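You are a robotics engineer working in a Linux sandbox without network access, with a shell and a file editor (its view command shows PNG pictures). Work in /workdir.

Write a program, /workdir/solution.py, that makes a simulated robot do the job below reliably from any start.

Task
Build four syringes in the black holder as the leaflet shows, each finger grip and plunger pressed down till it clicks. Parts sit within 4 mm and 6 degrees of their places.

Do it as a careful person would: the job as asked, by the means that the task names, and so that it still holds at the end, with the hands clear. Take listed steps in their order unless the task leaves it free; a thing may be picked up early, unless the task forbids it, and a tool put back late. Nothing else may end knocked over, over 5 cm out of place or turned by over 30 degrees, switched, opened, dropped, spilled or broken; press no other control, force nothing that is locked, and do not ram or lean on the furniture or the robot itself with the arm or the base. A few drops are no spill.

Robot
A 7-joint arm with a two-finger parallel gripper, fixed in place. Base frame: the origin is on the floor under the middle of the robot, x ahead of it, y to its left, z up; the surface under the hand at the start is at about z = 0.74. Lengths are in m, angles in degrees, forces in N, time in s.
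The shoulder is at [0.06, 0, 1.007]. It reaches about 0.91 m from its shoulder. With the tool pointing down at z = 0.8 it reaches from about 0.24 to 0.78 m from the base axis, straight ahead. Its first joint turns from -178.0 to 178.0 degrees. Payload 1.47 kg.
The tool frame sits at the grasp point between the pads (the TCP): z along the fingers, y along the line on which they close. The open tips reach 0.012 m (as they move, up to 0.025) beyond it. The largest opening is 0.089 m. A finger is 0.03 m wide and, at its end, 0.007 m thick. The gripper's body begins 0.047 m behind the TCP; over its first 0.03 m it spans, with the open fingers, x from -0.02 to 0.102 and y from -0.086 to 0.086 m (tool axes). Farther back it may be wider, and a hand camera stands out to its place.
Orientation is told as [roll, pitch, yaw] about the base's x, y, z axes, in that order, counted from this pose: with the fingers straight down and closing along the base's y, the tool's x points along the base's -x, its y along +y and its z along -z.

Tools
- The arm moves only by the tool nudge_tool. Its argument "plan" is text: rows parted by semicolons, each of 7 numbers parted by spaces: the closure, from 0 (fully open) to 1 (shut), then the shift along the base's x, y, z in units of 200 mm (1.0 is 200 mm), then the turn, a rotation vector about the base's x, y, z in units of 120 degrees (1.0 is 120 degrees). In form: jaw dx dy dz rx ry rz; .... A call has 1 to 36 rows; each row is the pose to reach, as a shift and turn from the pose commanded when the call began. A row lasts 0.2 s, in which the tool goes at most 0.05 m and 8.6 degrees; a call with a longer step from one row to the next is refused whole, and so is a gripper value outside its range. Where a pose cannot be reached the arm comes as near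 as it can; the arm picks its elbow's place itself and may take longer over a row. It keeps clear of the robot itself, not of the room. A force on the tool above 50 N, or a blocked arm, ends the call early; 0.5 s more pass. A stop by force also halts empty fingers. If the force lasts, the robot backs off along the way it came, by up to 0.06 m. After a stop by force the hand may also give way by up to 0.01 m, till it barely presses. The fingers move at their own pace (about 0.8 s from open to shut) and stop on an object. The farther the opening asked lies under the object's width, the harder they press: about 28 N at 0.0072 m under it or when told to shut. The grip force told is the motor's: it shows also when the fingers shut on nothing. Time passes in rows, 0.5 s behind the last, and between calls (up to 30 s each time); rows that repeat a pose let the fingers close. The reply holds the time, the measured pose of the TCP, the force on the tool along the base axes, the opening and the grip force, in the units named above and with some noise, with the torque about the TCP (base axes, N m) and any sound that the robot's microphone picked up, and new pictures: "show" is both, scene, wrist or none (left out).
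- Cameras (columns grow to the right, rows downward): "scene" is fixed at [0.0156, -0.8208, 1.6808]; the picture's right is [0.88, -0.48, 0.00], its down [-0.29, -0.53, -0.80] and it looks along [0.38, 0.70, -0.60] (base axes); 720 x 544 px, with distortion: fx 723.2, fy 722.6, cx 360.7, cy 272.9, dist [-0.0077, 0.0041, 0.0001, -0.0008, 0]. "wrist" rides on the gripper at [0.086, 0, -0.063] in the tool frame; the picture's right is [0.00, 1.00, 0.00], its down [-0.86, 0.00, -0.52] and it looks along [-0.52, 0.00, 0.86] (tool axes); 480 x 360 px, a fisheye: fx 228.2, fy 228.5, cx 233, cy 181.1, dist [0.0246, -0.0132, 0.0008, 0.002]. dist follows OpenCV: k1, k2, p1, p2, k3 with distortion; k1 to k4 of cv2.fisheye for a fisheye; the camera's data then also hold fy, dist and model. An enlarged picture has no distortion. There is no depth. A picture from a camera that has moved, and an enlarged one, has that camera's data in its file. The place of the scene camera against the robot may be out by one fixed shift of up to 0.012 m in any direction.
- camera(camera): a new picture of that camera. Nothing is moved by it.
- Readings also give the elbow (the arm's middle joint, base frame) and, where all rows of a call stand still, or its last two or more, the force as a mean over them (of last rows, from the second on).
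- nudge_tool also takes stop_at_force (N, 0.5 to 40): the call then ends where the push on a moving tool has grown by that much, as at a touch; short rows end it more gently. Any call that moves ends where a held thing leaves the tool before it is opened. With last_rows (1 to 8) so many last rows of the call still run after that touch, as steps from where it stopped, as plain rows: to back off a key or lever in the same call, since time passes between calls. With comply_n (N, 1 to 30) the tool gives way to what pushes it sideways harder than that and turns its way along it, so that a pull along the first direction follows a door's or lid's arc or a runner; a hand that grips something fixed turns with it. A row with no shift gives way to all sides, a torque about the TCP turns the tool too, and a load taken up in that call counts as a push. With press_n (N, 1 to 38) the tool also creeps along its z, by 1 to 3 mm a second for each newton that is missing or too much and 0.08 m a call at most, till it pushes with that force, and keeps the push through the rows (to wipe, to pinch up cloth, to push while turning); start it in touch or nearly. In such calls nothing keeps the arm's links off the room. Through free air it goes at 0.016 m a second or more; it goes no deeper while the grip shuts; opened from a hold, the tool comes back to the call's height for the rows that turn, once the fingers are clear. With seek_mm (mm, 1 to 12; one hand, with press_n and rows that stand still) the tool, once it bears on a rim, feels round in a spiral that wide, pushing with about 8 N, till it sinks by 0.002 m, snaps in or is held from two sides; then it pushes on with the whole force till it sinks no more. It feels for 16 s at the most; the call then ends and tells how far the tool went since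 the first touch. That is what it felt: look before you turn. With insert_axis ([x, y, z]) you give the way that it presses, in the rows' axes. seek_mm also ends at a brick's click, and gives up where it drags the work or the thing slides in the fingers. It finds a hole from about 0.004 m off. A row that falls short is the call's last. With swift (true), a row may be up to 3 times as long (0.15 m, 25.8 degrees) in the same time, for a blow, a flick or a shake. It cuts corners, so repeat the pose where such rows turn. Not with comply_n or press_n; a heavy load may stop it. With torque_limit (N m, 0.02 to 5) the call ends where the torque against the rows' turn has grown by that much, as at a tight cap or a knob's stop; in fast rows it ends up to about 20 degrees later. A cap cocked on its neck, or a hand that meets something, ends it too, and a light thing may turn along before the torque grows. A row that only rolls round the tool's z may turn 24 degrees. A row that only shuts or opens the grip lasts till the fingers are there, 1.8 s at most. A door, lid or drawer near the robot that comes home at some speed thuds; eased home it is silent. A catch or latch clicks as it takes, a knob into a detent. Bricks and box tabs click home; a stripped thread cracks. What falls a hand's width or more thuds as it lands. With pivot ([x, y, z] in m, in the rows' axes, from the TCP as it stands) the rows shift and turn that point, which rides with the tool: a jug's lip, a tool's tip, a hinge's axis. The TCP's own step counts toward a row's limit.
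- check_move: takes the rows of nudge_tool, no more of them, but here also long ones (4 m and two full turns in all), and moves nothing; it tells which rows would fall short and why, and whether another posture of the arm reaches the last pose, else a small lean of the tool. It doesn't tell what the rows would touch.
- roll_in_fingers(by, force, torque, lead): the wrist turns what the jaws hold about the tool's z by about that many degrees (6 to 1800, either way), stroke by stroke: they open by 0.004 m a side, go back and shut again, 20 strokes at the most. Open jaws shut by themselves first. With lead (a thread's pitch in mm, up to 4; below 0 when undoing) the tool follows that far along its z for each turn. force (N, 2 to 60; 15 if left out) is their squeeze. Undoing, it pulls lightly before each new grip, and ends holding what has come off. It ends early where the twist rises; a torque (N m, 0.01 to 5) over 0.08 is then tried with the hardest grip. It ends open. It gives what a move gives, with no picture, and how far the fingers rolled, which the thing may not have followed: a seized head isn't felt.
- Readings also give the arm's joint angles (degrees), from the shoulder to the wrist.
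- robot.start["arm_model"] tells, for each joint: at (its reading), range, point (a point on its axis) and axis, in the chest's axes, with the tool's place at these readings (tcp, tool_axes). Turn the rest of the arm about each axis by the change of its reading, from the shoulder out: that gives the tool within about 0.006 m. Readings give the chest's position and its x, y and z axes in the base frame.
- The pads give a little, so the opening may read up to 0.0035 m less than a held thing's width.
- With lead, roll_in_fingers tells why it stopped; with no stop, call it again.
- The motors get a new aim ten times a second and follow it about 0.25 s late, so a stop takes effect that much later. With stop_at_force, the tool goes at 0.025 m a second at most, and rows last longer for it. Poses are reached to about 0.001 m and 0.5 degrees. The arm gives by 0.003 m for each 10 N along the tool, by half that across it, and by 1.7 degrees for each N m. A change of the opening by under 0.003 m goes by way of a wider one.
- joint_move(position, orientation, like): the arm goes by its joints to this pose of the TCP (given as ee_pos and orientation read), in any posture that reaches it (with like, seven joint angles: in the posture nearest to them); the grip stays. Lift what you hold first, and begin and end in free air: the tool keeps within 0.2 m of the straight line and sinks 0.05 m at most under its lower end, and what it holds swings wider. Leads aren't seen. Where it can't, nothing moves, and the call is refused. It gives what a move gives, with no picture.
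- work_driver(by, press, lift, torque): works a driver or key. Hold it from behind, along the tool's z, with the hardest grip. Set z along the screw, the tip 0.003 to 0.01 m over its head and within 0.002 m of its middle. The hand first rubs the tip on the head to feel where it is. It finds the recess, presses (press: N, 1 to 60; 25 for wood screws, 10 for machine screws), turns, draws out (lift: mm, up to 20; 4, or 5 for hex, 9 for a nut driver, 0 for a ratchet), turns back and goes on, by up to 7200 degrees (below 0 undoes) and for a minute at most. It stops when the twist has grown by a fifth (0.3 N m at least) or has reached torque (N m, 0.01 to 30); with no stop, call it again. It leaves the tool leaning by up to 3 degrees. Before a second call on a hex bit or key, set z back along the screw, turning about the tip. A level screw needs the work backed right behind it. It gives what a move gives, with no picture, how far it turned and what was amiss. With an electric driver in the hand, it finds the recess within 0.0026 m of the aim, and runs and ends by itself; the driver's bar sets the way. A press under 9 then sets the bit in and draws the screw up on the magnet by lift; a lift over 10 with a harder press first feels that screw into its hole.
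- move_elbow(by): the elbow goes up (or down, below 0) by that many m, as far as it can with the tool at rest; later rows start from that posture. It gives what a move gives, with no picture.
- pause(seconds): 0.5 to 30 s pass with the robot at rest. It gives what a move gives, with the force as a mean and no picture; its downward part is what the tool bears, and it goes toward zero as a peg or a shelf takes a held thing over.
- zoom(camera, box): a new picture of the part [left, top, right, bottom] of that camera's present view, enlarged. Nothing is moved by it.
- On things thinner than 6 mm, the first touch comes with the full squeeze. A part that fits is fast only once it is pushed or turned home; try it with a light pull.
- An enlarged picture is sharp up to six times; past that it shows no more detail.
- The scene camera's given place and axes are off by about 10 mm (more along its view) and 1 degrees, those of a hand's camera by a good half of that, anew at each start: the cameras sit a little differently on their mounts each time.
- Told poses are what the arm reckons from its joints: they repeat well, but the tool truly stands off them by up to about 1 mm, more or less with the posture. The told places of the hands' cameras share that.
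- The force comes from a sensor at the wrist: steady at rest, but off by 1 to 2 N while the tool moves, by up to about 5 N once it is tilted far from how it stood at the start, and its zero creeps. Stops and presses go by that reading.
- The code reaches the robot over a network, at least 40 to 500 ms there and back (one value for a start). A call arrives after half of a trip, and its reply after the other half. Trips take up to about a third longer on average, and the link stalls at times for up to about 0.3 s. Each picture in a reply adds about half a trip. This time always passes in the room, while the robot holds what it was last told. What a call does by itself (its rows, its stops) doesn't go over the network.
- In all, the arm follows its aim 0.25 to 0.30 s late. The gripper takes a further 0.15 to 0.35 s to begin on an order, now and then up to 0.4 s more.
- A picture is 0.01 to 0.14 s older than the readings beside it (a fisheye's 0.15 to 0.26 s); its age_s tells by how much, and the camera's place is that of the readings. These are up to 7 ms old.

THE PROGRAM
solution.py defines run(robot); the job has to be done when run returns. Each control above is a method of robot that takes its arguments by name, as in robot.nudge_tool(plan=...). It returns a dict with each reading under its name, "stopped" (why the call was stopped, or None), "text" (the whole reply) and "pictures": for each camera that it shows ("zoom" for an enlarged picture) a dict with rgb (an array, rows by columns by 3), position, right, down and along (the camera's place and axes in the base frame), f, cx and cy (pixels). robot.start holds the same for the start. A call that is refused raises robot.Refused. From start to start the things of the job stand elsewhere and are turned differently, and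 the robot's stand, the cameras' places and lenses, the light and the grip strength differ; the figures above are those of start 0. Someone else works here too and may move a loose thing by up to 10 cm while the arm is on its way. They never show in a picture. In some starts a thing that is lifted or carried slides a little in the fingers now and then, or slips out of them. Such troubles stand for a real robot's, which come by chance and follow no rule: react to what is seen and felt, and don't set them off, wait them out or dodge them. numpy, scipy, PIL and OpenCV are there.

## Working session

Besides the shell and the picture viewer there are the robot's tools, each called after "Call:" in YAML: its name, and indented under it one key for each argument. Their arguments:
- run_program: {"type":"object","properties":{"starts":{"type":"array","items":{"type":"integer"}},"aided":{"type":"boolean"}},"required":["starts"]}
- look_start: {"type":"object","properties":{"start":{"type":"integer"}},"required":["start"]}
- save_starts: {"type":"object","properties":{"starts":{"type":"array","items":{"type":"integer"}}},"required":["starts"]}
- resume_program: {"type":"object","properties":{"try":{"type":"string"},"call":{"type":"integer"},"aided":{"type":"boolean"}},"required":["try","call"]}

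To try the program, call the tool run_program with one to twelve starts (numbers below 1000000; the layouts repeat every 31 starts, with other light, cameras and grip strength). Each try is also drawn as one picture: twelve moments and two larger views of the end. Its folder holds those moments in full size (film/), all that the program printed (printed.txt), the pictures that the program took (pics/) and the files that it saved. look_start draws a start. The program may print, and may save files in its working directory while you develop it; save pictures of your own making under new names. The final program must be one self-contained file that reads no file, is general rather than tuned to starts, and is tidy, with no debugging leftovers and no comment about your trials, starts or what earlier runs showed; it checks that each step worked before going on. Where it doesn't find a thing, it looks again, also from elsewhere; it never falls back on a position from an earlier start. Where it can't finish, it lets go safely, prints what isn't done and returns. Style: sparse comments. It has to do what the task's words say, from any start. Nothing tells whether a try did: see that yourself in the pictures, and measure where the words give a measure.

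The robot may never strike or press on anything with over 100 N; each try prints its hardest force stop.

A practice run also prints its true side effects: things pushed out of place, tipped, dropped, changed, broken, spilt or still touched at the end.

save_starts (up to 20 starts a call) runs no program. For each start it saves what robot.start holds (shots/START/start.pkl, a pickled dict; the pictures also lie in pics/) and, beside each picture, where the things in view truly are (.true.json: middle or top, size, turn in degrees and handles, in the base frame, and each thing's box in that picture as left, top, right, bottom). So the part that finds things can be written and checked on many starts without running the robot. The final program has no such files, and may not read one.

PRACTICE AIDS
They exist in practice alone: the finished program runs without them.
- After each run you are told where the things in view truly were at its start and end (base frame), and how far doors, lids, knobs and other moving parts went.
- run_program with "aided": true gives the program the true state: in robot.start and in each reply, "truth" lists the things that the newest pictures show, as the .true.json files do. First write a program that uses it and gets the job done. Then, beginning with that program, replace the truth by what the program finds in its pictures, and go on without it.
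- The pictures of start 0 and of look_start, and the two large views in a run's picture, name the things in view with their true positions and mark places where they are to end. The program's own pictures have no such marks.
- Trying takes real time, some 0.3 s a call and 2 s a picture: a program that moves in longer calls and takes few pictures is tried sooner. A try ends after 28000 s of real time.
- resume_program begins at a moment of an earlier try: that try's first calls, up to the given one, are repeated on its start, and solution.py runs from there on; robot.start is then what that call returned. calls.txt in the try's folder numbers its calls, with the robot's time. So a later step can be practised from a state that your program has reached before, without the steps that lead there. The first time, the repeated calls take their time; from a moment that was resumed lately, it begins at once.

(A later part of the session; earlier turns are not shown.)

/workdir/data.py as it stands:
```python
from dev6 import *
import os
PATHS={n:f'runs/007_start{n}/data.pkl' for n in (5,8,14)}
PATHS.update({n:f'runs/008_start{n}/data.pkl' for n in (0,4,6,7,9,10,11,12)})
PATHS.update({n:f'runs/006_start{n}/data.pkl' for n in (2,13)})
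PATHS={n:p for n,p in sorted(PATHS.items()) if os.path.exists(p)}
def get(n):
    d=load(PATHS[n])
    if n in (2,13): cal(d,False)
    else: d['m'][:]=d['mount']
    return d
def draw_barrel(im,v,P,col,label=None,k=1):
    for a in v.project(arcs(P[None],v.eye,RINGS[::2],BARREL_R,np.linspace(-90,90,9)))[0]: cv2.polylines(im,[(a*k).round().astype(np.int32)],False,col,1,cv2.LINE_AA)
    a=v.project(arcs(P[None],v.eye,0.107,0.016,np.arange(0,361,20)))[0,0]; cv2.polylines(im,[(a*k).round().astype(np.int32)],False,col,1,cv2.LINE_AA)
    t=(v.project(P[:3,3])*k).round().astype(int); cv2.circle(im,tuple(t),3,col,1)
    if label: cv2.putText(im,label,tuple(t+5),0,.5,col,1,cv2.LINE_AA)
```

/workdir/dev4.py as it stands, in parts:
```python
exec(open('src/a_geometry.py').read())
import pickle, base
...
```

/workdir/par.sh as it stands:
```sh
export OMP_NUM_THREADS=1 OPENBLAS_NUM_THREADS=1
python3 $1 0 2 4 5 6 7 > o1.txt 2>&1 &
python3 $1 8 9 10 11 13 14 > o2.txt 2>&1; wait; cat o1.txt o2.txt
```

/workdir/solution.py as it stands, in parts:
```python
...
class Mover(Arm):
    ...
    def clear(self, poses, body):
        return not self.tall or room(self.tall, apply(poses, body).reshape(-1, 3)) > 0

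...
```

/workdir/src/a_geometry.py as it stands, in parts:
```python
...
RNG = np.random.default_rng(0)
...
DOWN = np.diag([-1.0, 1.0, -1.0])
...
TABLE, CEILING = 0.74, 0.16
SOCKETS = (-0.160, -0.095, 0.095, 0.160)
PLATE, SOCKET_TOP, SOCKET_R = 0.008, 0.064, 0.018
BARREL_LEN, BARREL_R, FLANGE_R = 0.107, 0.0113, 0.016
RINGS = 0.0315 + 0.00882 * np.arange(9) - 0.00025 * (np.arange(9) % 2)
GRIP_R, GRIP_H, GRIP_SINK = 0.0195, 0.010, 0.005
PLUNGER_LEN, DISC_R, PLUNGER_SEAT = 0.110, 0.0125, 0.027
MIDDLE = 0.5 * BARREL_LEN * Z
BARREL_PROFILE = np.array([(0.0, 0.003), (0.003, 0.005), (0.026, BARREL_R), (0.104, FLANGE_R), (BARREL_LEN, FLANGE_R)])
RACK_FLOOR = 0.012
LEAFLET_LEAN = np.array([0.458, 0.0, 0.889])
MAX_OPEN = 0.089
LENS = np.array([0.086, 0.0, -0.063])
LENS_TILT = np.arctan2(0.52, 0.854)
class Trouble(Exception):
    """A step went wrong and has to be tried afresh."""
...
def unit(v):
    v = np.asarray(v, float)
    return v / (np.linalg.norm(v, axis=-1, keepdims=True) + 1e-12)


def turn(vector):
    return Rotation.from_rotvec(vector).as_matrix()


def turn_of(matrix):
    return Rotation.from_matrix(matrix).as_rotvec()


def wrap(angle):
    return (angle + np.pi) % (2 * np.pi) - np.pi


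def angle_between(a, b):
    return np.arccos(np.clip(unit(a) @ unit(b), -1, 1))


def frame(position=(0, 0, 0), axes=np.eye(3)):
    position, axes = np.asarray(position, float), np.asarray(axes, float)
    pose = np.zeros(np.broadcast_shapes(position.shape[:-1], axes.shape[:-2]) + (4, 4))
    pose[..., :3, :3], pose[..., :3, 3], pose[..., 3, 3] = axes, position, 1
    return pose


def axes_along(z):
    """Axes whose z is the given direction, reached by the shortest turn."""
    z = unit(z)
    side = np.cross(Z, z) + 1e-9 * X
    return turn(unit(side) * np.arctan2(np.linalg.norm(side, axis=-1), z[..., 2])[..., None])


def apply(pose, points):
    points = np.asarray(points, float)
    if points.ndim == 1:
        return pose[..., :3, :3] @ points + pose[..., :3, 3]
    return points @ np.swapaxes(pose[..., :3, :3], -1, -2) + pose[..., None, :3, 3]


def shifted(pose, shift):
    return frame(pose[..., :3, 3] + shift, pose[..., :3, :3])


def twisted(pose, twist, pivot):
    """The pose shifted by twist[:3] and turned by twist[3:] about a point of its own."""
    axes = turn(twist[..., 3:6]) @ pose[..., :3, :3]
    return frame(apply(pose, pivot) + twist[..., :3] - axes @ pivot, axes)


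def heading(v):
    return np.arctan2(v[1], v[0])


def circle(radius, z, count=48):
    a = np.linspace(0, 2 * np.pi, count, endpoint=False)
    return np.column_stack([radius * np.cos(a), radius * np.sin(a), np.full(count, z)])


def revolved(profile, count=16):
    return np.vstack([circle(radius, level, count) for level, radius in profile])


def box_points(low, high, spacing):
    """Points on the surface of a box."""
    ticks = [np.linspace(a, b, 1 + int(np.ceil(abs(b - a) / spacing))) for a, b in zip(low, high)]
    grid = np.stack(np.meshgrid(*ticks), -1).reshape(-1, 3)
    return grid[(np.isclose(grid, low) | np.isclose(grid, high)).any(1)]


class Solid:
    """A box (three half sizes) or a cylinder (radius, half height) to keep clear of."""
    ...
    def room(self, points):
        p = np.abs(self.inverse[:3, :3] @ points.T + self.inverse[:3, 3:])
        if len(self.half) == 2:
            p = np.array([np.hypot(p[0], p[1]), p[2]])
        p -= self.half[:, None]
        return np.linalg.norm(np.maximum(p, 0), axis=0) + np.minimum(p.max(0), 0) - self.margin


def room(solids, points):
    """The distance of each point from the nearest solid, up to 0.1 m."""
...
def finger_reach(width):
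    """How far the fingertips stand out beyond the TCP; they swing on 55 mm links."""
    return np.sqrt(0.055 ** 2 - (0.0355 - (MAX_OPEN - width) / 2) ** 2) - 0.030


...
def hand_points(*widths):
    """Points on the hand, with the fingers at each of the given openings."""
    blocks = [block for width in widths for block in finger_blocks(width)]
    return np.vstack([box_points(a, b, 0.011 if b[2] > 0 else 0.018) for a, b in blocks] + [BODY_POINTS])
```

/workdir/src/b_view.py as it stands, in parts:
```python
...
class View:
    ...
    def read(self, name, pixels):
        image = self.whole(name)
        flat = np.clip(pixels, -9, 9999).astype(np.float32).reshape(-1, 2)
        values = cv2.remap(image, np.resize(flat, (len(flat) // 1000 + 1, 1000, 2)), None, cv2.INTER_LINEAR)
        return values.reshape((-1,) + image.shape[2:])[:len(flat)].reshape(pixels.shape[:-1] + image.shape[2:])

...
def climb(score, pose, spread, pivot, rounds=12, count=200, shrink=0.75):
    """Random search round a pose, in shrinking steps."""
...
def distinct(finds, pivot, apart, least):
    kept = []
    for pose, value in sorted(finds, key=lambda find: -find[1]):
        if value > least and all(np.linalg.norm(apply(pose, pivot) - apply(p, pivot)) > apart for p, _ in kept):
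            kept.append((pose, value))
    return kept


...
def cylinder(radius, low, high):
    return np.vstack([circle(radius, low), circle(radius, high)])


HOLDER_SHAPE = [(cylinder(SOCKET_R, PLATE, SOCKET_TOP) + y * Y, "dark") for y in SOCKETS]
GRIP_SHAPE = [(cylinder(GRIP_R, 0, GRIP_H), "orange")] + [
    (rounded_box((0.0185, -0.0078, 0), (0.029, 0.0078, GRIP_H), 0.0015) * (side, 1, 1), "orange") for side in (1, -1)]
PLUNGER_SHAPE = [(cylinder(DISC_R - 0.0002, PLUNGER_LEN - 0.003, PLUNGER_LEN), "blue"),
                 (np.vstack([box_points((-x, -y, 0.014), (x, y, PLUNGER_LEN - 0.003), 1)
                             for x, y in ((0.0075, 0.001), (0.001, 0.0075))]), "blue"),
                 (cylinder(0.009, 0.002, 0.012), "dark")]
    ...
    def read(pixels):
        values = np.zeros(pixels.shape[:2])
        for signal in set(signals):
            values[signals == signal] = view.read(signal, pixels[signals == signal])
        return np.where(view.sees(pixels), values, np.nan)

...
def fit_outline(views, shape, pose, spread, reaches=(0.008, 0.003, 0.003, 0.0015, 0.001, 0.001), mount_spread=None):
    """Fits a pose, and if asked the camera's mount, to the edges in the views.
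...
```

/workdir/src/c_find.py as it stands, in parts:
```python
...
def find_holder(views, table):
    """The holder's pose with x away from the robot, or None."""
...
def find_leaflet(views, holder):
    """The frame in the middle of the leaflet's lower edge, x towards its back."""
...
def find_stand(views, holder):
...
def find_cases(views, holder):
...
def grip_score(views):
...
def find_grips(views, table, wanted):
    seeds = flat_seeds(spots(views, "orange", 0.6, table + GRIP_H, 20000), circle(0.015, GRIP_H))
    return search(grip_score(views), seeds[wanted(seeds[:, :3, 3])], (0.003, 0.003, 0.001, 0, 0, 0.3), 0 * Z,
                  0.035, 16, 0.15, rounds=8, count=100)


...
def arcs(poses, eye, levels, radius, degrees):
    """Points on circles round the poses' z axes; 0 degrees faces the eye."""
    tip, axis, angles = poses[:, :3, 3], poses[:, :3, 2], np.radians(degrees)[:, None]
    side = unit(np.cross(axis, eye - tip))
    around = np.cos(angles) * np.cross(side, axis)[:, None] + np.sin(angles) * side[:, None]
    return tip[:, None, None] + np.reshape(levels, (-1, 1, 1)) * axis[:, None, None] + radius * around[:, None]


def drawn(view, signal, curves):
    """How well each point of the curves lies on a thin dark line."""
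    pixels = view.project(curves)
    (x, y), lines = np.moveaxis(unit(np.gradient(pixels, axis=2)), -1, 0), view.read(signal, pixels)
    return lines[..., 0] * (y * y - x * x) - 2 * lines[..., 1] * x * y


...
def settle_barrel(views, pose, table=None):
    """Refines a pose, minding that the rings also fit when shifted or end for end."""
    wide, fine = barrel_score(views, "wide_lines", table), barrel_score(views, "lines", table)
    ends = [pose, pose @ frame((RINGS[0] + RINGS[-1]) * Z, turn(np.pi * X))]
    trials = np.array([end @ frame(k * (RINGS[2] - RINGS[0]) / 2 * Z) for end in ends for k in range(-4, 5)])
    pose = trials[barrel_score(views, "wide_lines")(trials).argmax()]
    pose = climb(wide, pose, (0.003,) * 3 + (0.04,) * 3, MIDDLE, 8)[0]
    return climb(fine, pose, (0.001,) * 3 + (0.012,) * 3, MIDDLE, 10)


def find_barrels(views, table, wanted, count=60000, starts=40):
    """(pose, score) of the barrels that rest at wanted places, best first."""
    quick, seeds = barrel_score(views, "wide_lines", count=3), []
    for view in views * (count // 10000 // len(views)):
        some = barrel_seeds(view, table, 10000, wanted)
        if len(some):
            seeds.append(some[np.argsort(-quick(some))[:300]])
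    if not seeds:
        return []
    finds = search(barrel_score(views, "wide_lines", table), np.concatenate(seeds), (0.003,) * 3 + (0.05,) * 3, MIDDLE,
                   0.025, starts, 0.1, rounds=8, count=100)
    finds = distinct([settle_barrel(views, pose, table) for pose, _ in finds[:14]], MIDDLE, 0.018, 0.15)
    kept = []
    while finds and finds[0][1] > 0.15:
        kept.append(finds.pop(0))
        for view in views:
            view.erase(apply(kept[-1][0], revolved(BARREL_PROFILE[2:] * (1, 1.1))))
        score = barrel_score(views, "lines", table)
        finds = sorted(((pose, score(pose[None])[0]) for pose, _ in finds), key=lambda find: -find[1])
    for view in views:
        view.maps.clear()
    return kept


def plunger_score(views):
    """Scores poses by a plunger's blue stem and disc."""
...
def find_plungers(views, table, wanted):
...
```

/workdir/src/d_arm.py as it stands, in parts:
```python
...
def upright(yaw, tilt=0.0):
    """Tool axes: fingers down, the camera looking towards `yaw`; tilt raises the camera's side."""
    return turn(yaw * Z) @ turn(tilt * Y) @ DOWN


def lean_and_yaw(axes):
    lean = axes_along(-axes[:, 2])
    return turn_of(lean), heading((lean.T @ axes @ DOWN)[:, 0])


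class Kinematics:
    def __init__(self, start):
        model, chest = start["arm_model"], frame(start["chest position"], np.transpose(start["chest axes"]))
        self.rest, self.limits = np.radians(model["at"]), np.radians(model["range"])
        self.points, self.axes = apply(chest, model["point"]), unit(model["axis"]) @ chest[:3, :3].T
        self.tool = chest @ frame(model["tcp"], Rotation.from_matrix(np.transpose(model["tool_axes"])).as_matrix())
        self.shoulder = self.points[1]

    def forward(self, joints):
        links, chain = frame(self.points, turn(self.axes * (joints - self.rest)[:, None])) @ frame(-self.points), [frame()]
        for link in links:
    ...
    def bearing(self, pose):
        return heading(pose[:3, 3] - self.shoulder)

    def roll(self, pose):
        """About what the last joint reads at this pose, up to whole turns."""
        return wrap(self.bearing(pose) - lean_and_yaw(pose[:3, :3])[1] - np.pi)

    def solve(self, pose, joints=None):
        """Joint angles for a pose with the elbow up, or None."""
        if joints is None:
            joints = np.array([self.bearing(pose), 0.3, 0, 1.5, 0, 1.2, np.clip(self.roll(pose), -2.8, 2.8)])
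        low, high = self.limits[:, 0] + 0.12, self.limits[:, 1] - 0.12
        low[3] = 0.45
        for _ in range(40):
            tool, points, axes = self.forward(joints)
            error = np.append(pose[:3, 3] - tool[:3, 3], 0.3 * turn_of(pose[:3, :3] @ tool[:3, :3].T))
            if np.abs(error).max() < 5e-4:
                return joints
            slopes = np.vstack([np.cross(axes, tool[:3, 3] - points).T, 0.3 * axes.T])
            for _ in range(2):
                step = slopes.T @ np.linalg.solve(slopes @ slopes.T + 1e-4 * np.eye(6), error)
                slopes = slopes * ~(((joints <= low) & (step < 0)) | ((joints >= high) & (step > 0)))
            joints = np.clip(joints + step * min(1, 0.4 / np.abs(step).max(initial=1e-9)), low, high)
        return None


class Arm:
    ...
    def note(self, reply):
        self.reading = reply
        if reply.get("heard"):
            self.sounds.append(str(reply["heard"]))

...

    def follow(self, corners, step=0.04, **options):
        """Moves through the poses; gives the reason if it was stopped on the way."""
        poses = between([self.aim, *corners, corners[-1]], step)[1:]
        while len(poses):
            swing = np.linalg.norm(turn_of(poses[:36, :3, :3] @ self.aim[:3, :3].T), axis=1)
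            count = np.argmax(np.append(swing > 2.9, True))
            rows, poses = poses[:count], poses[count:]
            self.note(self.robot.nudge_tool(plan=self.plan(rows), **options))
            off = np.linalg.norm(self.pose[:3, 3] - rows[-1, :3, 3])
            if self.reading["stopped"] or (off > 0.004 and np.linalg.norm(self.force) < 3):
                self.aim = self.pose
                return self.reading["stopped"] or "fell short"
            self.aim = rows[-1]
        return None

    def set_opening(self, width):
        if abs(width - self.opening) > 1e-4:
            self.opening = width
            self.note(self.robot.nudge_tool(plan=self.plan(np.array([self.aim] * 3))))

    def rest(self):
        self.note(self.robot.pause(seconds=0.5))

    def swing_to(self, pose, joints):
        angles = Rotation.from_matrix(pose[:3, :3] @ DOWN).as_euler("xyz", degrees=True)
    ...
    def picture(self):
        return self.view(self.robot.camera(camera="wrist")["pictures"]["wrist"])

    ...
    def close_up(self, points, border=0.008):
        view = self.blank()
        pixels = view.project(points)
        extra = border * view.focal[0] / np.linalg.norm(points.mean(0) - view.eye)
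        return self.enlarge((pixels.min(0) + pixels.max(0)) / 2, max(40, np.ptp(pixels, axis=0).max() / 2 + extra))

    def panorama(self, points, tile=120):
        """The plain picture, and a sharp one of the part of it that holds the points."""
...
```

View /workdir/v/a.png

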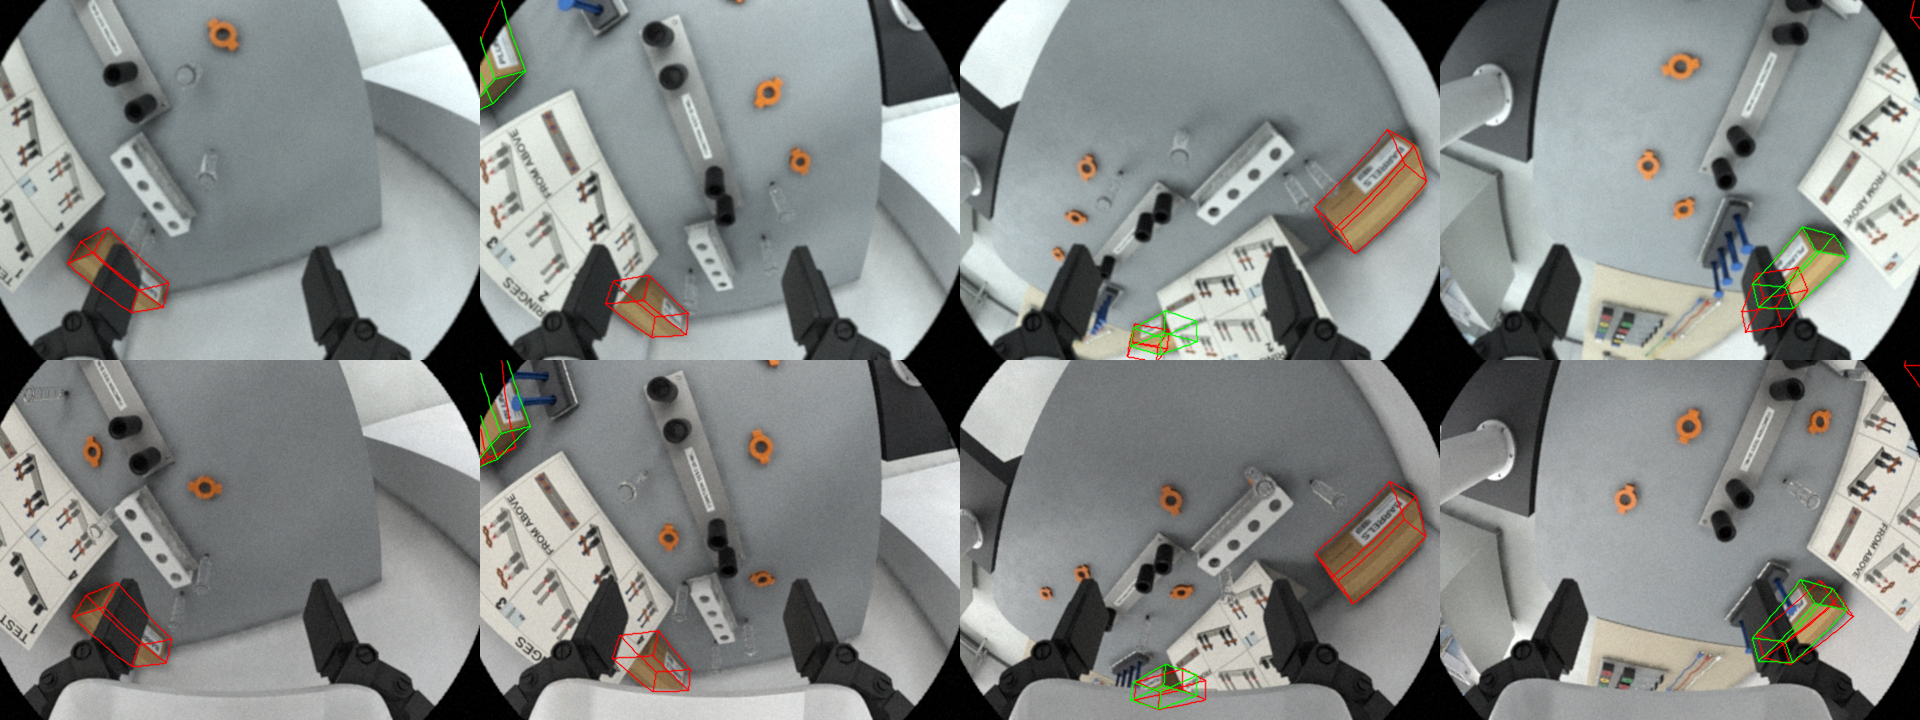

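```bash
cd /workdir && python3 - <<'E'
p='src/d_arm.py'; s=open(p).read()
s=s.replace('''        self.shoulder = self.points[1]
''','''        self.shoulder = self.points[1]
        self.wrist = apply(np.linalg.inv(self.tool), self.points[6])
        self.span = np.linalg.norm(self.points[3] - self.shoulder) + np.linalg.norm(self.points[5] - self.points[3]) + 0.07
''')
a=s.index('    def roll(self, pose)'); b=s.index('        low, high = self.limits')
s=s[:a]+'''    def roll(self, pose):
        """About what the last joint reads at this pose, up to whole turns."""
        return wrap(self.bearing(pose) - lean_and_yaw(pose[..., :3, :3])[1] - np.pi)

    def solve(self, pose):
        """Joint angles for a pose with the elbow up, or None."""
        if np.linalg.norm(apply(pose, self.wrist - 0.097 * Z) - self.shoulder) > self.span:
            return None
        joints = np.array([self.bearing(pose), 0.3, 0, 1.5, 0, 1.2, np.clip(self.roll(pose), -2.8, 2.8)])
'''+s[b:]
s=s.replace('''        return heading(pose[:3, 3] - self.shoulder)''','''        return heading(pose[..., :3, 3] - self.shoulder)''')
s=s.replace('''    lean = axes_along(-axes[:, 2])
    return turn_of(lean), heading((lean.T @ axes @ DOWN)[:, 0])''','''    lean = axes_along(-axes[..., 2])
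    return turn_of(lean), heading((np.swapaxes(lean, -1, -2) @ axes @ DOWN)[..., 0])''')
a=s.index('    def follow('); b=s.index('    def set_opening')
s=s[:a]+'''    def follow(self, corners, step=0.04, **options):
        """Moves through the poses; gives the reason if it was stopped on the way."""
        poses = between([self.aim, *corners, corners[-1]], step)[1:]
        while len(poses):
            swing = np.linalg.norm(turn_of(poses[:36, :3, :3] @ self.aim[:3, :3].T), axis=1)
            count = np.argmax(np.append(swing > 2.9, True))
            rows, poses = poses[:count], poses[count:]
            self.note(self.robot.nudge_tool(plan=self.plan(rows), **options))
            off = np.linalg.norm(self.pose[:3, 3] - rows[-1, :3, 3])
            if self.reading["stopped"] or (off > 0.004 and np.linalg.norm(self.force) < 3):
                self.aim = self.pose
                return self.reading["stopped"] or "fell short"
            self.aim = rows[-1]
        return None

    def go(self, corners, **options):
        stopped = self.follow(corners, **options)
        if stopped:
            raise Trouble(stopped)

'''+s[b:]
s=s.replace('''        self.note(self.robot.pause(seconds=0.5))
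''','''        self.note(self.robot.pause(seconds=0.5))
        self.aim = twisted(self.aim, 0.4 * twist_between(self.aim, self.pose), 0 * Z)
''')
open(p,'w').write(s)
p='src/a_geometry.py'; s=open(p).read()
s=s.replace('''    return np.arctan2(v[1], v[0])''','''    return np.arctan2(v[..., 1], v[..., 0])''')
s=s.replace('''def heading(v):''','''def twist_between(start, goal):
    return np.append(goal[:3, 3] - start[:3, 3], turn_of(goal[:3, :3] @ start[:3, :3].T))


def backed(tool, distance):
    return tool @ frame(-distance * Z)


def heading(v):''')
s=s.replace('''    return np.arccos(np.clip(unit(a) @ unit(b), -1, 1))''','''    return np.arccos(np.clip((unit(a) * unit(b)).sum(-1), -1, 1))''')
s=s.replace('MAX_OPEN = 0.089\n','MAX_OPEN, MAX_LEAN, HOVER = 0.089, 1.1, 0.05\n')
open(p,'w').write(s)
E
cat > src/e_move.py <<'E'


# ---------------------------------------------------------------- getting about

def viewpoint(target, azimuth, slant, height, tilt=0.0):
    """The tool pose from which the camera sees a target `height` below it, `slant` off the vertical."""
    axes = upright(azimuth, tilt)
    eye = target + height * (Z - np.tan(slant) * turn(azimuth * Z) @ X)
    return frame(eye - axes @ LENS, axes)


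def between(corners, spacing):
    """Poses along straight moves from corner to corner."""
    poses = [corners[0]]
    for start, goal in zip(corners, corners[1:]):
        twist = twist_between(start, goal)
        count = int(max(np.linalg.norm(twist[:3]) / spacing, np.linalg.norm(twist[3:]) / 0.14)) + 1
        poses += [twisted(start, twist * (i + 1) / count, 0 * Z) for i in range(count)]
    return np.array(poses)


class Mover(Arm):
    """Moves the hand up out of the parts, across above them and down again."""

    def __init__(self, robot):
        super().__init__(robot)
        self.table = TABLE
        self.solids = []
        self.load = np.zeros((0, 3))

    def body(self):
        return np.vstack([hand_points(self.width), self.load])

    def raised(self, pose, body, extra=0.0):
        return shifted(pose, max(0, self.table + CEILING + extra - apply(pose, body)[:, 2].min()) * Z)

    def drawn_in(self, pose, pull):
        out = (pose[:3, 3] - self.kinematics.shoulder) * (1, 1, 0)
        return shifted(pose, -unit(out) * np.clip(np.linalg.norm(out) - 0.33, 0, pull))

    def space(self, poses, body):
        return room(self.solids, apply(poses, body)).min(-1)

    def possible(self, pose, body):
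        return self.space(pose, body) > 0 and self.kinematics.solve(pose) is not None

    def options(self, tools, costs, body):
        """Indices of the tool poses that are free and within reach, the most comfortable first."""
        lean = angle_between(tools[:, :3, 2], -Z)
        lowest = (tools[:, 2, :3] @ body.T).min(1) + tools[:, 2, 3]
        kept = np.flatnonzero((lean < MAX_LEAN) & (lowest > self.table + 0.0012))
        if not len(kept):
            return
        space = np.concatenate([self.space(tools[some], body) for some in np.array_split(kept, len(kept) // 60 + 1)])
        costs = (costs[kept] + lean[kept] ** 2 + 1.5 * np.maximum(1 - space / 0.02, 0)
                 + 2 * np.maximum(np.abs(self.kinematics.roll(tools[kept])) - 2.3, 0))
        for i in np.argsort(costs):
            if space[i] > 0 and self.kinematics.solve(tools[kept[i]]) is not None:
                yield kept[i]

    def way_up(self, pose, body):
        """Corners that lead from a pose to above the parts, or None."""
        top, least = self.raised(pose, body), min(0.004, self.space(pose, body)) - 0.001
        for lift, pull in itertools.product((0.03, 0.005), (0, 0.02, 0.04, 0.07, 0.11)):
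            corners = [pose, shifted(pose, min(lift, top[2, 3] - pose[2, 3]) * Z), self.drawn_in(top, pull)]
            if (self.space(between(corners, 0.015), body).min() > least
                    and all(self.kinematics.solve(corner) is not None for corner in corners[1:])):
                return corners
        return None

    def crossing(self, ends, rolls, body):
        """Poses between two ends that keep the last joint off its limit."""
        shoulder, states = self.kinematics.shoulder, []
        for pose, near in zip(ends, rolls):
            states.append([np.linalg.norm((pose[:3, 3] - shoulder)[:2]), self.kinematics.bearing(pose), pose[2, 3],
                           near + wrap(self.kinematics.roll(pose) - near), *lean_and_yaw(pose[:3, :3])[0]])
        change = np.abs(np.diff(states, axis=0)[0])
        count = int(max(np.linalg.norm(change[:3] * (1, 0.7, 1)) / 0.04, (change[1] + change[3:].sum()) / 0.13)) + 2
        return [self.raised(frame((shoulder[0] + r * np.cos(bearing), shoulder[1] + r * np.sin(bearing), z),
                                  turn(lean) @ upright(bearing - roll - np.pi)), body)
                for r, bearing, z, roll, *lean in np.linspace(*states, count)]

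    def cross(self, goal):
        """Rises and goes over to a pose above the parts; tells whether the arm got there."""
        body = self.body()
        up = self.way_up(self.aim, body) or [self.aim, self.raised(self.aim, body)]
        rolls = self.joints[6], self.kinematics.solve(goal)[6]
        for pull, extra in ((0, 0), (0.04, 0.02), (0.1, 0.04), (0.2, 0.08), (0.3, 0.14)):
            across = self.crossing([self.drawn_in(self.raised(end, body, extra), pull) for end in (up[-1], goal)],
                                   rolls, body)
            if all(self.possible(pose, body) for pose in across[1:-1:2]):
                break
        stopped = self.follow(up[1:] + across + [goal])
        if stopped and "short" not in stopped:
            raise Trouble(stopped)
        return not stopped

    def unwind(self):
        """Brings the arm to its plain posture, high above the table."""
        bearing = self.kinematics.bearing(self.pose)
        home = frame(self.kinematics.shoulder * (1, 1, 0) + 0.42 * turn(bearing * Z) @ X + (self.table + 0.33) * Z,
                     upright(bearing - np.clip(self.joints[6], -2.2, 2.2) - np.pi))
        self.cross(home)
        if self.pose[2, 3] > self.table + 0.28:
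            self.swing_to(home, self.kinematics.solve(home))

    def travel(self, goal):
        down = self.way_up(goal, self.body())
        if down is None:
            raise Trouble("there is no free way")
        if not self.cross(down[-1]) or np.abs(self.joints[[0, 2, 4]]).max() > 2.0:
            self.unwind()
            if not self.cross(down[-1]):
                raise Trouble("the arm fell short")
        if np.abs(down[-1] - goal).max() > 1e-4:
            self.go(down[-2::-1], step=0.02)
        self.rest()
E
cat > src/f_parts.py <<'E'


# ---------------------------------------------------------------- the parts

class Part:
    """A part and where it was last seen.

    Each kind tells how it is found (`find`), measured (`fit`) and held (`holds`: its poses
    in the tool's frame and their costs), how high it sits in the holder (`seat`) and how
    far above that it is just clear of it (`entry`).
    """

    def __init__(self, pose):
        self.pose, self.sure, self.failed = pose, False, []

    @property
    def middle(self):
        return apply(self.pose, self.pivot)

    @property
    def points(self):
        return apply(self.pose, self.hull)

    def gap(self, other):
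        return np.linalg.norm(self.middle - other.middle)

    @classmethod
    def pinches(cls, level, swings, pads, spins):
        holds, costs = [], []
        for swing, (side, depth, cost) in itertools.product(np.radians(swings), pads):
            pinch = frame((side, 0, finger_reach(cls.width) - depth), turn(swing * Y) @ DOWN) @ frame(-level * Z)
            holds.append(pinch @ frame(axes=turn(np.outer(np.radians(spins), Z))))
            costs.append(np.full(len(spins), cost + swing ** 2))
        return np.concatenate(holds), np.concatenate(costs)


class Rod(Part):
    """A long part; it is pinched by the rim of its head."""
    pivot, spins = MIDDLE, np.arange(0, 360, 15)

    def solids(self, margin=0.004):
        return [Solid(self.pose, self.length / 2 * Z, (self.radius, self.length / 2), margin),
                Solid(self.pose, (self.length - 0.002) * Z, (self.width / 2, 0.002), margin)]

    def holds(self):
        pads = [(0, 0.013, 0)] + [(side * x, depth, cost) for side in (-1, 1)
                                  for x, depth, cost in ((0.005, 0.009, 0.4), (0.009, 0.006, 0.9))]
        holds, costs = self.pinches(self.length - 0.0015, (-90, -15, 0, 15, 30, 45, 60, 90), pads, self.spins)
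        level = heading(self.pose[2, :2]) if self.pose[2, 2] < 0.98 else 0
        return holds @ frame(axes=turn(-level * Z)), costs

    def move_to(self, pose):
        """Takes a new pose, but not its spin, which means nothing."""
        axes = self.pose[:3, :3]
        self.pose = frame(pose[:3, 3], axes @ axes_along(axes.T @ pose[:3, 2]))


class Barrel(Rod):
    name, length, radius, looks = "barrel", BARREL_LEN, BARREL_R, 2
    width, gape, seat, entry = 2 * FLANGE_R, 0.052, PLATE, SOCKET_TOP - PLATE
    hull = revolved(BARREL_PROFILE)

    @staticmethod
    def find(views, sharp, table, wanted):
        finds = [find for view in sharp for find in find_barrels([view], table, wanted)]
        return distinct(finds, MIDDLE, 0.018, 0.15)

    def fit(self, views, table=None):
        pose, score = settle_barrel(views, self.pose, table)
        if score > 0.22:
            self.move_to(pose)
        return score > 0.22


class Plunger(Rod):
    name, length, radius, looks = "plunger", PLUNGER_LEN, 0.009, 1
    width, gape, seat = 2 * DISC_R, 0.044, PLATE + PLUNGER_SEAT
    entry = BARREL_LEN + GRIP_H - GRIP_SINK - PLUNGER_SEAT
    hull = revolved([(0, 0.007), (0.004, 0.009), (0.05, 0.008), (0.107, DISC_R), (PLUNGER_LEN, DISC_R)])

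    @staticmethod
    def find(views, sharp, table, wanted):
        return find_plungers(views, table, wanted)

    def fit(self, views, table=None):
        racked = table is not None and self.pose[2, 2] > 0.98
        spread = np.array((0.006, 0.006, 0.002, 0.02, 0.02, 0.5) if racked else (0.006,) * 3 + (0.12, 0.12, 0.5))
        pose = climb(plunger_score(views), self.pose, spread * 0.7, MIDDLE, rounds=6, count=100)[0]
        fits = [fit_outline(views, PLUNGER_SHAPE[:2 if racked else 3], start @ frame(axes=turn(spin * Z)), spread)
                for start, spin in ((self.pose, 0), (pose, 0.8))]
        pose, share = max(fits, key=lambda fit: fit[1])
        if share > 0.55:
            self.move_to(pose)
        return share > 0.55


class Grip(Part):
    name, pivot, spins, looks = "finger grip", GRIP_H / 2 * Z, np.array([90, 270]), 1
    width, gape, seat, entry = 2 * GRIP_R, 0.058, PLATE + BARREL_LEN - GRIP_SINK, GRIP_SINK
    hull = np.vstack([cylinder(GRIP_R, 0, GRIP_H)[::3], box_points((-0.029, -0.008, 0), (0.029, 0.008, GRIP_H), 1)])

    def solids(self, margin=0.003):
        return [Solid(self.pose, self.pivot, (GRIP_R, GRIP_H / 2), margin),
                Solid(self.pose, self.pivot, (0.029, 0.008, GRIP_H / 2), margin)]

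    def holds(self):
        pads = [(0, 0.0034, 0)] + [(side * 0.008, depth, cost) for side in (-1, 1) for depth, cost in ((0.0014, 0.5), (0, 0.9))]
        offsets = np.array([0, -16, 16, -32, 32] * 2)
        holds, costs = self.pinches(GRIP_H / 2, (-28, -14, 0, 14, 28), pads, offsets + np.repeat((0, 180), 5))
        return holds, costs + np.resize(np.radians(offsets) ** 2, len(costs))

    def move_to(self, pose):
        self.pose = pose

    @staticmethod
    def find(views, sharp, table, wanted):
        return find_grips(views, table, wanted)

    def fit(self, views, table=None):
        pose = climb(grip_score(views), self.pose, (0.004, 0.004, 0.001, 0, 0, 0.2), self.pivot, rounds=6, count=100)[0]
        fits = [fit_outline(views, GRIP_SHAPE, start, np.array((0.006,) * 3 + (0.1, 0.1, 0.2))) for start in (self.pose, pose)]
        pose, share = max(fits, key=lambda fit: fit[1])
        if share > 0.55:
            self.pose = pose
        return share > 0.55


KINDS = Barrel, Grip, Plunger
E
cat > src/g_bench.py <<'E'


# ---------------------------------------------------------------- knowing the bench

# The last joint's angle, the pair of sockets, the slant, height and tilt of each look at the holder.
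HOLDER_LOOKS = [(-135, 1, 35, 0.22, 0), (-90, 1, 45, 0.2, -20), (-45, 1, 10, 0.22, 15), (0, 1, 15, 0.22, 0),
                (45, -1, 25, 0.3, 0), (90, -1, 5, 0.24, 25), (135, -1, 35, 0.22, 0)]
# The camera's place and direction in the holder's frame, and whether a sharp picture is taken there.
STATIONS = [(-0.15, -0.02, -70, False), (-0.1, 0.42, -50, True), (-0.05, -0.1, 72, True),
            (-0.15, 0.16, 65, False), (-0.12, -0.36, 35, False)]


class Bench:
    """Finds the holder, the parts and what stands in the way."""

    def __init__(self, robot):
        self.arm = Mover(robot)
        self.holder = None
        self.fixtures = {}
        self.loose = []
        self.built = {y: [] for y in SOCKETS}
        self.surveys = 0

    def mind(self, but=()):
        """Has the arm keep clear of everything but the given parts."""
        parts = self.loose + [part for stack in self.built.values() for part in stack]
        self.arm.solids = [solid for solids in self.fixtures.values() for solid in solids]
        self.arm.solids += [solid for part in parts if part not in but for solid in part.solids()]

    def loose_of(self, kind):
        return [part for part in self.loose if isinstance(part, kind)]

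    def missing(self, kind):
        return sum(len(stack) <= KINDS.index(kind) for stack in self.built.values())

    def spot_holder(self):
        arm, view = self.arm, self.arm.view(self.arm.lens)
        for bearing, yaw in ((0.6, -1.0), (-0.5, 1.0), (0, 1.3), (1.2, -0.3), (-1.1, 0.4), (0, -1.3)):
            holder = find_holder([view], arm.table)
            if holder is not None:
                holder, share = fit_outline([view], HOLDER_SHAPE, holder, np.array([0.02, 0.02, 1e-4, 1e-4, 1e-4, 0.1]),
                                            (0.02, 0.004, 0.004, 0.003))
                if share > 0.15:
                    return holder
            arm.travel(frame(arm.kinematics.shoulder + turn(bearing * Z) @ (0.33, 0, 0.08), upright(yaw)))
            view = arm.picture()
        raise Trouble("the holder is not in sight")

    def calibrate(self):
        """Measures the holder and, by it, how the camera sits on the hand."""
        arm, holder, views = self.arm, self.spot_holder(), []
        walls = [Solid(holder, (0.57, 0, 0.5), (0.1, 1, 0.5), 0.01), Solid(holder, (0, 0.78, 0.5), (1, 0.1, 0.5), 0.01)]
        self.fixtures = dict(walls=walls, leaflet=[Solid(holder, (0.34, 0, 0.14), (0.17, 0.32, 0.14), 0)])
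        self.mind()
        if abs(arm.joints[2]) > 0.4:
            arm.unwind()
        sign = 1 if arm.joints[6] < 0 else -1
        for roll, side, slant, height, tilt in HOLDER_LOOKS:
            pair = HOLDER_SHAPE[2:] if sign * side > 0 else HOLDER_SHAPE[:2]
            points = apply(holder, np.vstack([points for points, _ in pair]))
            azimuth = heading(points.mean(0) - arm.kinematics.shoulder) - sign * np.radians(roll) - np.pi
            pose = arm.raised(viewpoint(points.mean(0), azimuth, np.radians(slant), height, np.radians(tilt)), arm.body())
            if arm.possible(pose, arm.body()):
                arm.travel(pose)
                views.append(arm.close_up(points, 0.02))
        if len(views) < 3:
            raise Trouble("the holder is out of reach")
        holder, share = fit_outline(views, HOLDER_SHAPE, holder, np.array([0.03, 0.03, 0.002, 0.002, 0.002, 0.1]),
                                    (0.03, 0.012, 0.003, 0.003, 0.0015, 0.001, 0.001), [0.006] * 3 + [0.01] * 4)
        if share < 0.6:
            arm.mount[:] = 0
            raise Trouble("the holder does not look as it should")
        self.holder, arm.table = frame(holder[:3, 3], turn(heading(holder[:3, 0]) * Z)), holder[2, 3]
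        self.fixtures["holder"] = [Solid(self.holder, PLATE / 2 * Z, (0.036, 0.187, PLATE / 2), 0.001)] + [
            Solid(self.holder, (0, y, SOCKET_TOP / 2), (SOCKET_R, SOCKET_TOP / 2), 0.002) for y in SOCKETS]

    def note_furniture(self, views):
        for pose, _ in find_leaflet(views, self.holder):
            board = pose @ frame(axes=axes_along(LEAFLET_LEAN))
            self.fixtures["leaflet"] = [Solid(board, (0.04, 0, 0.15), (0.04, 0.21, 0.15), 0.006)]
        for pose, _ in find_stand(views, self.holder):
            self.fixtures["stand"] = [Solid(pose, 0.004 * Z, (0.034, 0.106, 0.004), 0.003),
                                      Solid(pose, 0.0275 * Z, (0.022, 0.099, 0.0275), 0.003)]
        self.fixtures["cases"] = [Solid(pose, 0.043 * Z, (0.07, 0.125, 0.043), 0.015)
                                  for pose, _ in find_cases(views, self.holder)]

    def note_parts(self, kind, views, sharp, wanted):
        """Adds what looks like parts of a kind; they are checked from close by before use."""
        self.loose = [part for part in self.loose if part.sure or not isinstance(part, kind)]
        finds = [kind(pose) for pose, _ in kind.find(views, sharp, self.arm.table, wanted)]
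        self.loose += [part for part in finds if not self.known(part)][:self.missing(kind) + 4]
        if kind is Plunger and "rack" not in self.fixtures:
            self.fixtures["rack"] = [Solid(shifted(part.pose, -RACK_FLOOR * Z), 0.0155 * Z, (0.043, 0.0155), 0.002)
                                     for part in self.loose_of(kind)[:4] if part.pose[2, 2] > 0.98]

    def known(self, part):
        others = [other for other in self.loose if other.sure] + [other for stack in self.built.values() for other in stack]
        return any(type(other) is type(part) and other is not part and part.gap(other) < 0.018 for other in others)

    def on_table(self, places):
        x, y, _ = apply(np.linalg.inv(self.holder), places).T
        return (x > -0.38) & (x < 0.42) & (y > -0.55) & (y < 0.66)

    def survey(self, kinds):
        """Looks over the whole table, from other places each time."""
        arm, views, sharp = self.arm, [], []
        wide = min(self.surveys, 1)
        region = apply(self.holder, list(itertools.product(np.arange(-0.2 - 0.15 * wide, 0.26 + 0.1 * wide, 0.03),
                                                           np.arange(-0.2 - 0.3 * wide, 0.54 + 0.1 * wide, 0.03), (0, 0.1))))
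        self.mind()
        for x, y, azimuth, enlarged in STATIONS[::1 if arm.joints[6] < 0 else -1]:
            x, y, azimuth = (x, y, azimuth) + wide * RNG.uniform(-1, 1, 3) * (0.08, 0.1, 25)
            pose = viewpoint(apply(self.holder, (x, y, 0)), heading(self.holder[:3, 0]) + np.radians(azimuth), 0, 0.38)
            poses = [arm.drawn_in(pose, pull) for pull in np.arange(0, 0.21, 0.04)]
            pose = next((pose for pose in poses if arm.possible(pose, arm.body())), None)
            if pose is None:
                continue
            arm.travel(pose)
            if Barrel in kinds and (enlarged or wide):
                whole, fine = arm.panorama(region)
                sharp.append(fine)
            else:
                whole = arm.picture()
            views.append(whole)
        if not views:
            raise Trouble("the table cannot be looked over")
        self.surveys += 1
        self.note_furniture(views)
        for kind in kinds:
            self.note_parts(kind, views, sharp, self.on_table)

    def go_and_see(self, part, before=(), height=0.2):
        """Takes the camera to where it has a free view of a part, unlike the views before."""
        arm, body, target = self.arm, self.arm.body(), part.middle
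        self.mind([part])
        tools = np.array([arm.raised(viewpoint(target, azimuth, slant, height), body)
                          for azimuth in np.radians(np.arange(0, 360, 24) + RNG.uniform(0, 24))
                          for slant in np.radians((32, 42, 54))])
        eyes = apply(tools, LENS)
        sights = part.points[::8, None] + np.linspace(0.15, 0.7, 8)[:, None] * (eyes[:, None, None] - part.points[::8, None])
        costs = 3 * (room(arm.solids, sights).min(2) < -0.002).mean(1) + 3 * np.linalg.norm(eyes - target, axis=1)
        costs += 0.1 * np.abs(arm.kinematics.roll(tools) - arm.joints[6])
        if isinstance(part, Rod):
            costs += 10 * np.maximum(np.abs(unit(eyes - target) @ part.pose[:3, 2]) - 0.78, 0)
        for view in before:
            costs += 3 * np.maximum(0.8 - angle_between(eyes - target, view.eye - target), 0)
        best = next(arm.options(tools, costs, body), None)
        if best is None:
            raise Trouble(f"a {part.name} cannot be seen from close by")
        self.mind()
        arm.travel(tools[best])

    def inspect(self, part):
        """Makes sure of a part, or forgets it."""
        views = []
        while len(views) <= part.looks:
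            self.go_and_see(part, views)
            views.append(self.arm.close_up(part.points, 0.02))
            if len(views) >= part.looks and part.fit(views, self.arm.table):
                part.sure = not self.known(part)
                break
        if not part.sure:
            self.loose.remove(part)

    def look_around(self, lost):
        """Searches near the place where a part was last."""
        def near(places):
            return self.on_table(places) & (np.linalg.norm((places - lost.middle)[:, :2], axis=1) < 0.2)
        spot = Grip(frame((*lost.middle[:2], self.arm.table)))
        region = spot.middle + np.array(list(itertools.product(*[np.linspace(-0.13, 0.13, 9)] * 2, (0, 0.1))))
        views, sharp = [], []
        while len(views) < 2:
            self.go_and_see(spot, views, 0.3)
            whole, fine = self.arm.panorama(region, 100)
            views.append(whole)
            sharp.append(fine)
        self.note_parts(type(lost), sharp, sharp, near)
E
cat > src/h_job.py <<'E'


# ---------------------------------------------------------------- building

class Builder(Bench):
    def __init__(self, robot):
        super().__init__(robot)
        self.held, self.hold, self.lost = None, None, []

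    def gather(self, kind):
        """Makes sure of as many loose parts of a kind as are still needed."""
        for surveys in range(3):
            while True:
                parts = self.loose_of(kind)
                if sum(part.sure for part in parts) >= self.missing(kind):
                    self.loose, self.lost = [part for part in self.loose if part.sure or part not in parts], []
                    return
                doubtful = [part for part in parts if not part.sure]
                if doubtful:
                    self.inspect(doubtful[0])
                elif self.lost:
                    self.look_around(self.lost.pop())
                else:
                    break
            if parts and surveys:
                return
            self.survey([kind])
        raise Trouble(f"no {kind.name} is to be found")

    def seats(self, kind):
        """(socket, pose) of each way in which a part of a kind can sit in the holder."""
        return [(y, self.holder @ frame((0, y, kind.seat), turn(spin * Z)))
                for y, stack in self.built.items() if len(stack) == KINDS.index(kind) for spin in np.radians(kind.spins)]

    def plan_seat(self, part, hold):
        """The best (socket, pose) for a part that is held so, or None."""
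        arm, seats = self.arm, self.seats(type(part))
        hand = hand_points(part.width, part.gape)
        body = np.vstack([hand, apply(hold, part.hull)])
        tools = np.array([pose for _, pose in seats]) @ np.linalg.inv(hold)
        costs = RNG.uniform(0, 0.1 + 0.5 * len(part.failed), len(tools))
        costs += 0.3 * np.abs(arm.kinematics.roll(tools)) / np.pi + 0.4 * (tools[:, :3, 0] @ self.holder[:3, 1]) ** 4
        for other in self.loose:
            if other is not part and type(other) is type(part):
                costs += 12 * np.maximum(0.15 - np.linalg.norm((tools[:, :3, 3] - other.middle)[:, :2], axis=1), 0)
        self.mind([part] + [stack[-1] for stack in self.built.values() if len(stack) == KINDS.index(type(part)) > 0])
        for i in arm.options(tools, costs, hand):
            above = shifted(tools[i], (part.entry + part.rise) * Z)
            if arm.possible(backed(tools[i], HOVER), hand) and arm.way_up(above, body):
                return seats[i]
        return None

    def picks(self, part):
        """The holds by which a part can be taken from where it is, best first."""
        arm, (holds, costs) = self.arm, part.holds()
        hand, tools = hand_points(part.width, part.gape), part.pose @ np.linalg.inv(holds)
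        for tool in part.failed:
            costs = costs + 3 * np.maximum(1 - np.linalg.norm(tools[:, :3, :3] - tool[:3, :3], axis=(1, 2)), 0)
        self.mind([part])
        for i in arm.options(tools, costs, hand):
            self.mind([part])
            hover = backed(tools[i], HOVER)
            if (arm.space(between([hover, tools[i]], 0.012), hand).min() > 0 and arm.possible(hover, hand)
                    and arm.way_up(tools[i], np.vstack([hand, apply(holds[i], part.hull)]))):
                self.mind()
                if arm.way_up(hover, hand):
                    yield holds[i]

    def plan_pick(self, part):
        """The best hold by which a part can be both taken and seated, or None."""
        holds = (hold for hold in self.picks(part) if angle_between(hold[:3, 2], -Z) < MAX_LEAN)
        return next((hold for hold in itertools.islice(holds, 12) if self.plan_seat(part, hold)), None)

    def lose(self, part):
        self.loose = [other for other in self.loose if other is not part]
        self.lost.append(part)
        self.held, self.arm.load = None, np.zeros((0, 3))

    def look_again(self, part):
        before = part.points
        if not part.fit([self.arm.close_up(before, 0.012)], self.arm.table):
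            self.lose(part)
            raise Trouble(f"the {part.name} is not where it was")
        if np.abs(part.points - before).max() > 0.006:
            part.sure = False
            raise Trouble(f"the {part.name} has moved")

    def pick(self, part, hold):
        arm, grasp = self.arm, np.linalg.inv(hold)
        part.failed.append(part.pose @ grasp)
        self.mind()
        arm.set_opening(part.gape)
        arm.travel(backed(part.pose @ grasp, HOVER))
        self.look_again(part)
        self.mind([part])
        try:
            arm.go([backed(part.pose @ grasp, HOVER - 0.01), part.pose @ grasp], step=0.005, stop_at_force=4)
            arm.rest()
            self.look_again(part)
            arm.go([part.pose @ grasp], step=0.002, stop_at_force=4)
            arm.set_opening(0)
            if not part.width - 0.005 < arm.width < part.width + 0.003:
                part.sure = False
                raise Trouble(f"the fingers missed the {part.name}")
        except Trouble:
            self.let_go(part)
            raise
        self.loose.remove(part)
        self.held, self.hold, arm.load = part, hold, apply(hold, part.hull)
        part.failed.clear()
        arm.go([shifted(arm.aim, 0.005 * Z)], step=0.003, stop_at_force=8)

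    def let_go(self, part):
        self.arm.set_opening(part.gape)
        self.held, self.arm.load = None, np.zeros((0, 3))
        self.arm.follow([backed(self.arm.aim, HOVER)], step=0.012)
        self.arm.rest()

    def measure(self, also=()):
        """Measures how the part sits in the fingers; gives the picture."""
        arm, part = self.arm, self.held
        part.pose = arm.pose @ self.hold
        view = arm.close_up(np.vstack([part.points, *also]), 0.01)
        if not part.fit([view]):
            raise Trouble(f"the {part.name} is hard to make out in the fingers")
        self.hold = np.linalg.inv(arm.pose) @ part.pose
        arm.load = apply(self.hold, part.hull)
        return view

    def mouth(self, socket, view):
        """How far the opening that takes the next part lies off its socket's axis."""
        stack = self.built[socket]
        if not stack:
            return 0 * Z
        if len(stack) == 1:
            stack[0].move_to(seated_barrel([view], self.holder @ frame((0, socket, PLATE)))[0])
            top = apply(stack[0].pose, BARREL_LEN * Z)
        else:
            stack[1].fit([view])
            top = stack[1].middle
        off = (top - apply(self.holder, socket * Y)) * (1, 1, 0)
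        return off if np.linalg.norm(off) < 0.006 else 0 * Z

    def press_to(self, tool, force):
        """Goes down to a pose or a touch, the last bit slowly; tells whether it touched."""
        stopped = self.arm.follow([tool], step=0.0015, stop_at_force=force)
        if stopped and "force" not in stopped:
            raise Trouble(stopped)
        return bool(stopped)

    def seat(self):
        arm, part = self.arm, self.held
        plan = self.plan_seat(part, self.hold)
        if plan is None:
            return self.set_aside()
        socket, goal = plan
        part.failed.append(goal)

        def tool(height, off=0.0):
            return shifted(goal, height * Z + off) @ np.linalg.inv(self.hold)

        self.mind()
        arm.travel(tool(part.entry + part.rise))
        view = self.measure([apply(goal, circle(0.02, part.entry + z, 8)) for z in (0, -0.03)])
        off = self.mouth(socket, view)
        arm.go([tool(part.entry + 0.012, off), tool(part.entry + 0.004, off)], step=0.012)
        arm.sounds.clear()
        try:
            if part.entry > 0.02:
                arm.go([tool(part.entry - 0.012, off), tool(0.004)], step=0.004, stop_at_force=5)
                off = 0 * Z
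            touched = self.press_to(tool(-0.005, off), 4)
            for force in (7, 11):
                if isinstance(part, Barrel) or any("snap" in sound for sound in arm.sounds):
                    break
                self.press_to(tool(-0.007, off), force)
            else:
                if not any("snap" in sound for sound in arm.sounds):
                    raise Trouble(f"the {part.name} did not click")
            if isinstance(part, Barrel) and (not touched or (arm.pose @ self.hold - goal)[2, 3] > 0.003):
                raise Trouble("the barrel did not reach the bottom of its socket")
        except Trouble:
            if self.holding():
                arm.follow([shifted(arm.aim, (tool(part.entry + 0.01) - arm.aim)[2, 3] * Z)], step=0.005, stop_at_force=10)
            raise
        part.pose = arm.pose @ self.hold
        self.built[socket].append(part)
        self.let_go(part)

    def holding(self):
        return self.held is not None and self.arm.width > 0.5 * self.held.width

    def set_aside(self):
        raise NotImplementedError

    def step(self, kind):
        if self.held is None:
            self.gather(kind)
            for part in sorted(self.loose_of(kind), key=lambda part: (len(part.failed), -round(part.pose[2, 2]))):
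                hold = self.plan_pick(part)
                if hold is not None:
                    break
            else:
                raise Trouble(f"no {kind.name} can be reached")
            self.pick(part, hold)
        self.seat()

    def build(self):
        self.calibrate()
        self.survey(KINDS)
        for kind in KINDS:
            troubles = 0
            while self.missing(kind):
                try:
                    self.step(kind)
                except Trouble as trouble:
                    print(f"{kind.name}: {trouble}")
                    troubles += 1
                    if troubles > 6:
                        raise
                    self.arm.rest()
                    if self.held is not None and not self.holding():
                        self.held.pose = self.arm.pose @ self.hold
                        self.lose(self.held)
        self.mind()
        self.arm.unwind()


def run(robot):
    Builder(robot).build()
E
python3 - <<'E'
p='/workdir/src/f_parts.py'; s=open(p).read()
s=s.replace('''    in the tool's frame and their costs), how high it sits in the holder (`seat`) and how
    far above that it is just clear of it (`entry`).
''','''    in the tool's frame and their costs), how high it sits in the holder (`seat`), how far
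    above that it is just clear of it (`entry`) and how much higher it is measured (`rise`).
''')
s=s.replace('''name, length, radius, looks = "barrel", BARREL_LEN, BARREL_R, 2''','''name, length, radius, looks, rise = "barrel", BARREL_LEN, BARREL_R, 2, 0.04''')
s=s.replace('''name, length, radius, looks = "plunger", PLUNGER_LEN, 0.009, 1''','''name, length, radius, looks, rise = "plunger", PLUNGER_LEN, 0.009, 1, 0.04''')
s=s.replace('''name, pivot, spins, looks = "finger grip", GRIP_H / 2 * Z, np.array([90, 270]), 1''','''name, pivot, spins, looks, rise = "finger grip", GRIP_H / 2 * Z, (90, 270), 1, 0.07''')
open(p,'w').write(s)
p='/workdir/src/c_find.py'; s=open(p).read()
s=s.replace('''def find_barrels(views, table, wanted, count=60000, starts=40):''','''def seated_barrel(views, upright_pose):
    """Measures how a barrel leans in its socket."""
    def score_by(signal):
        def score(poses):
            total = 0
            for view in views:
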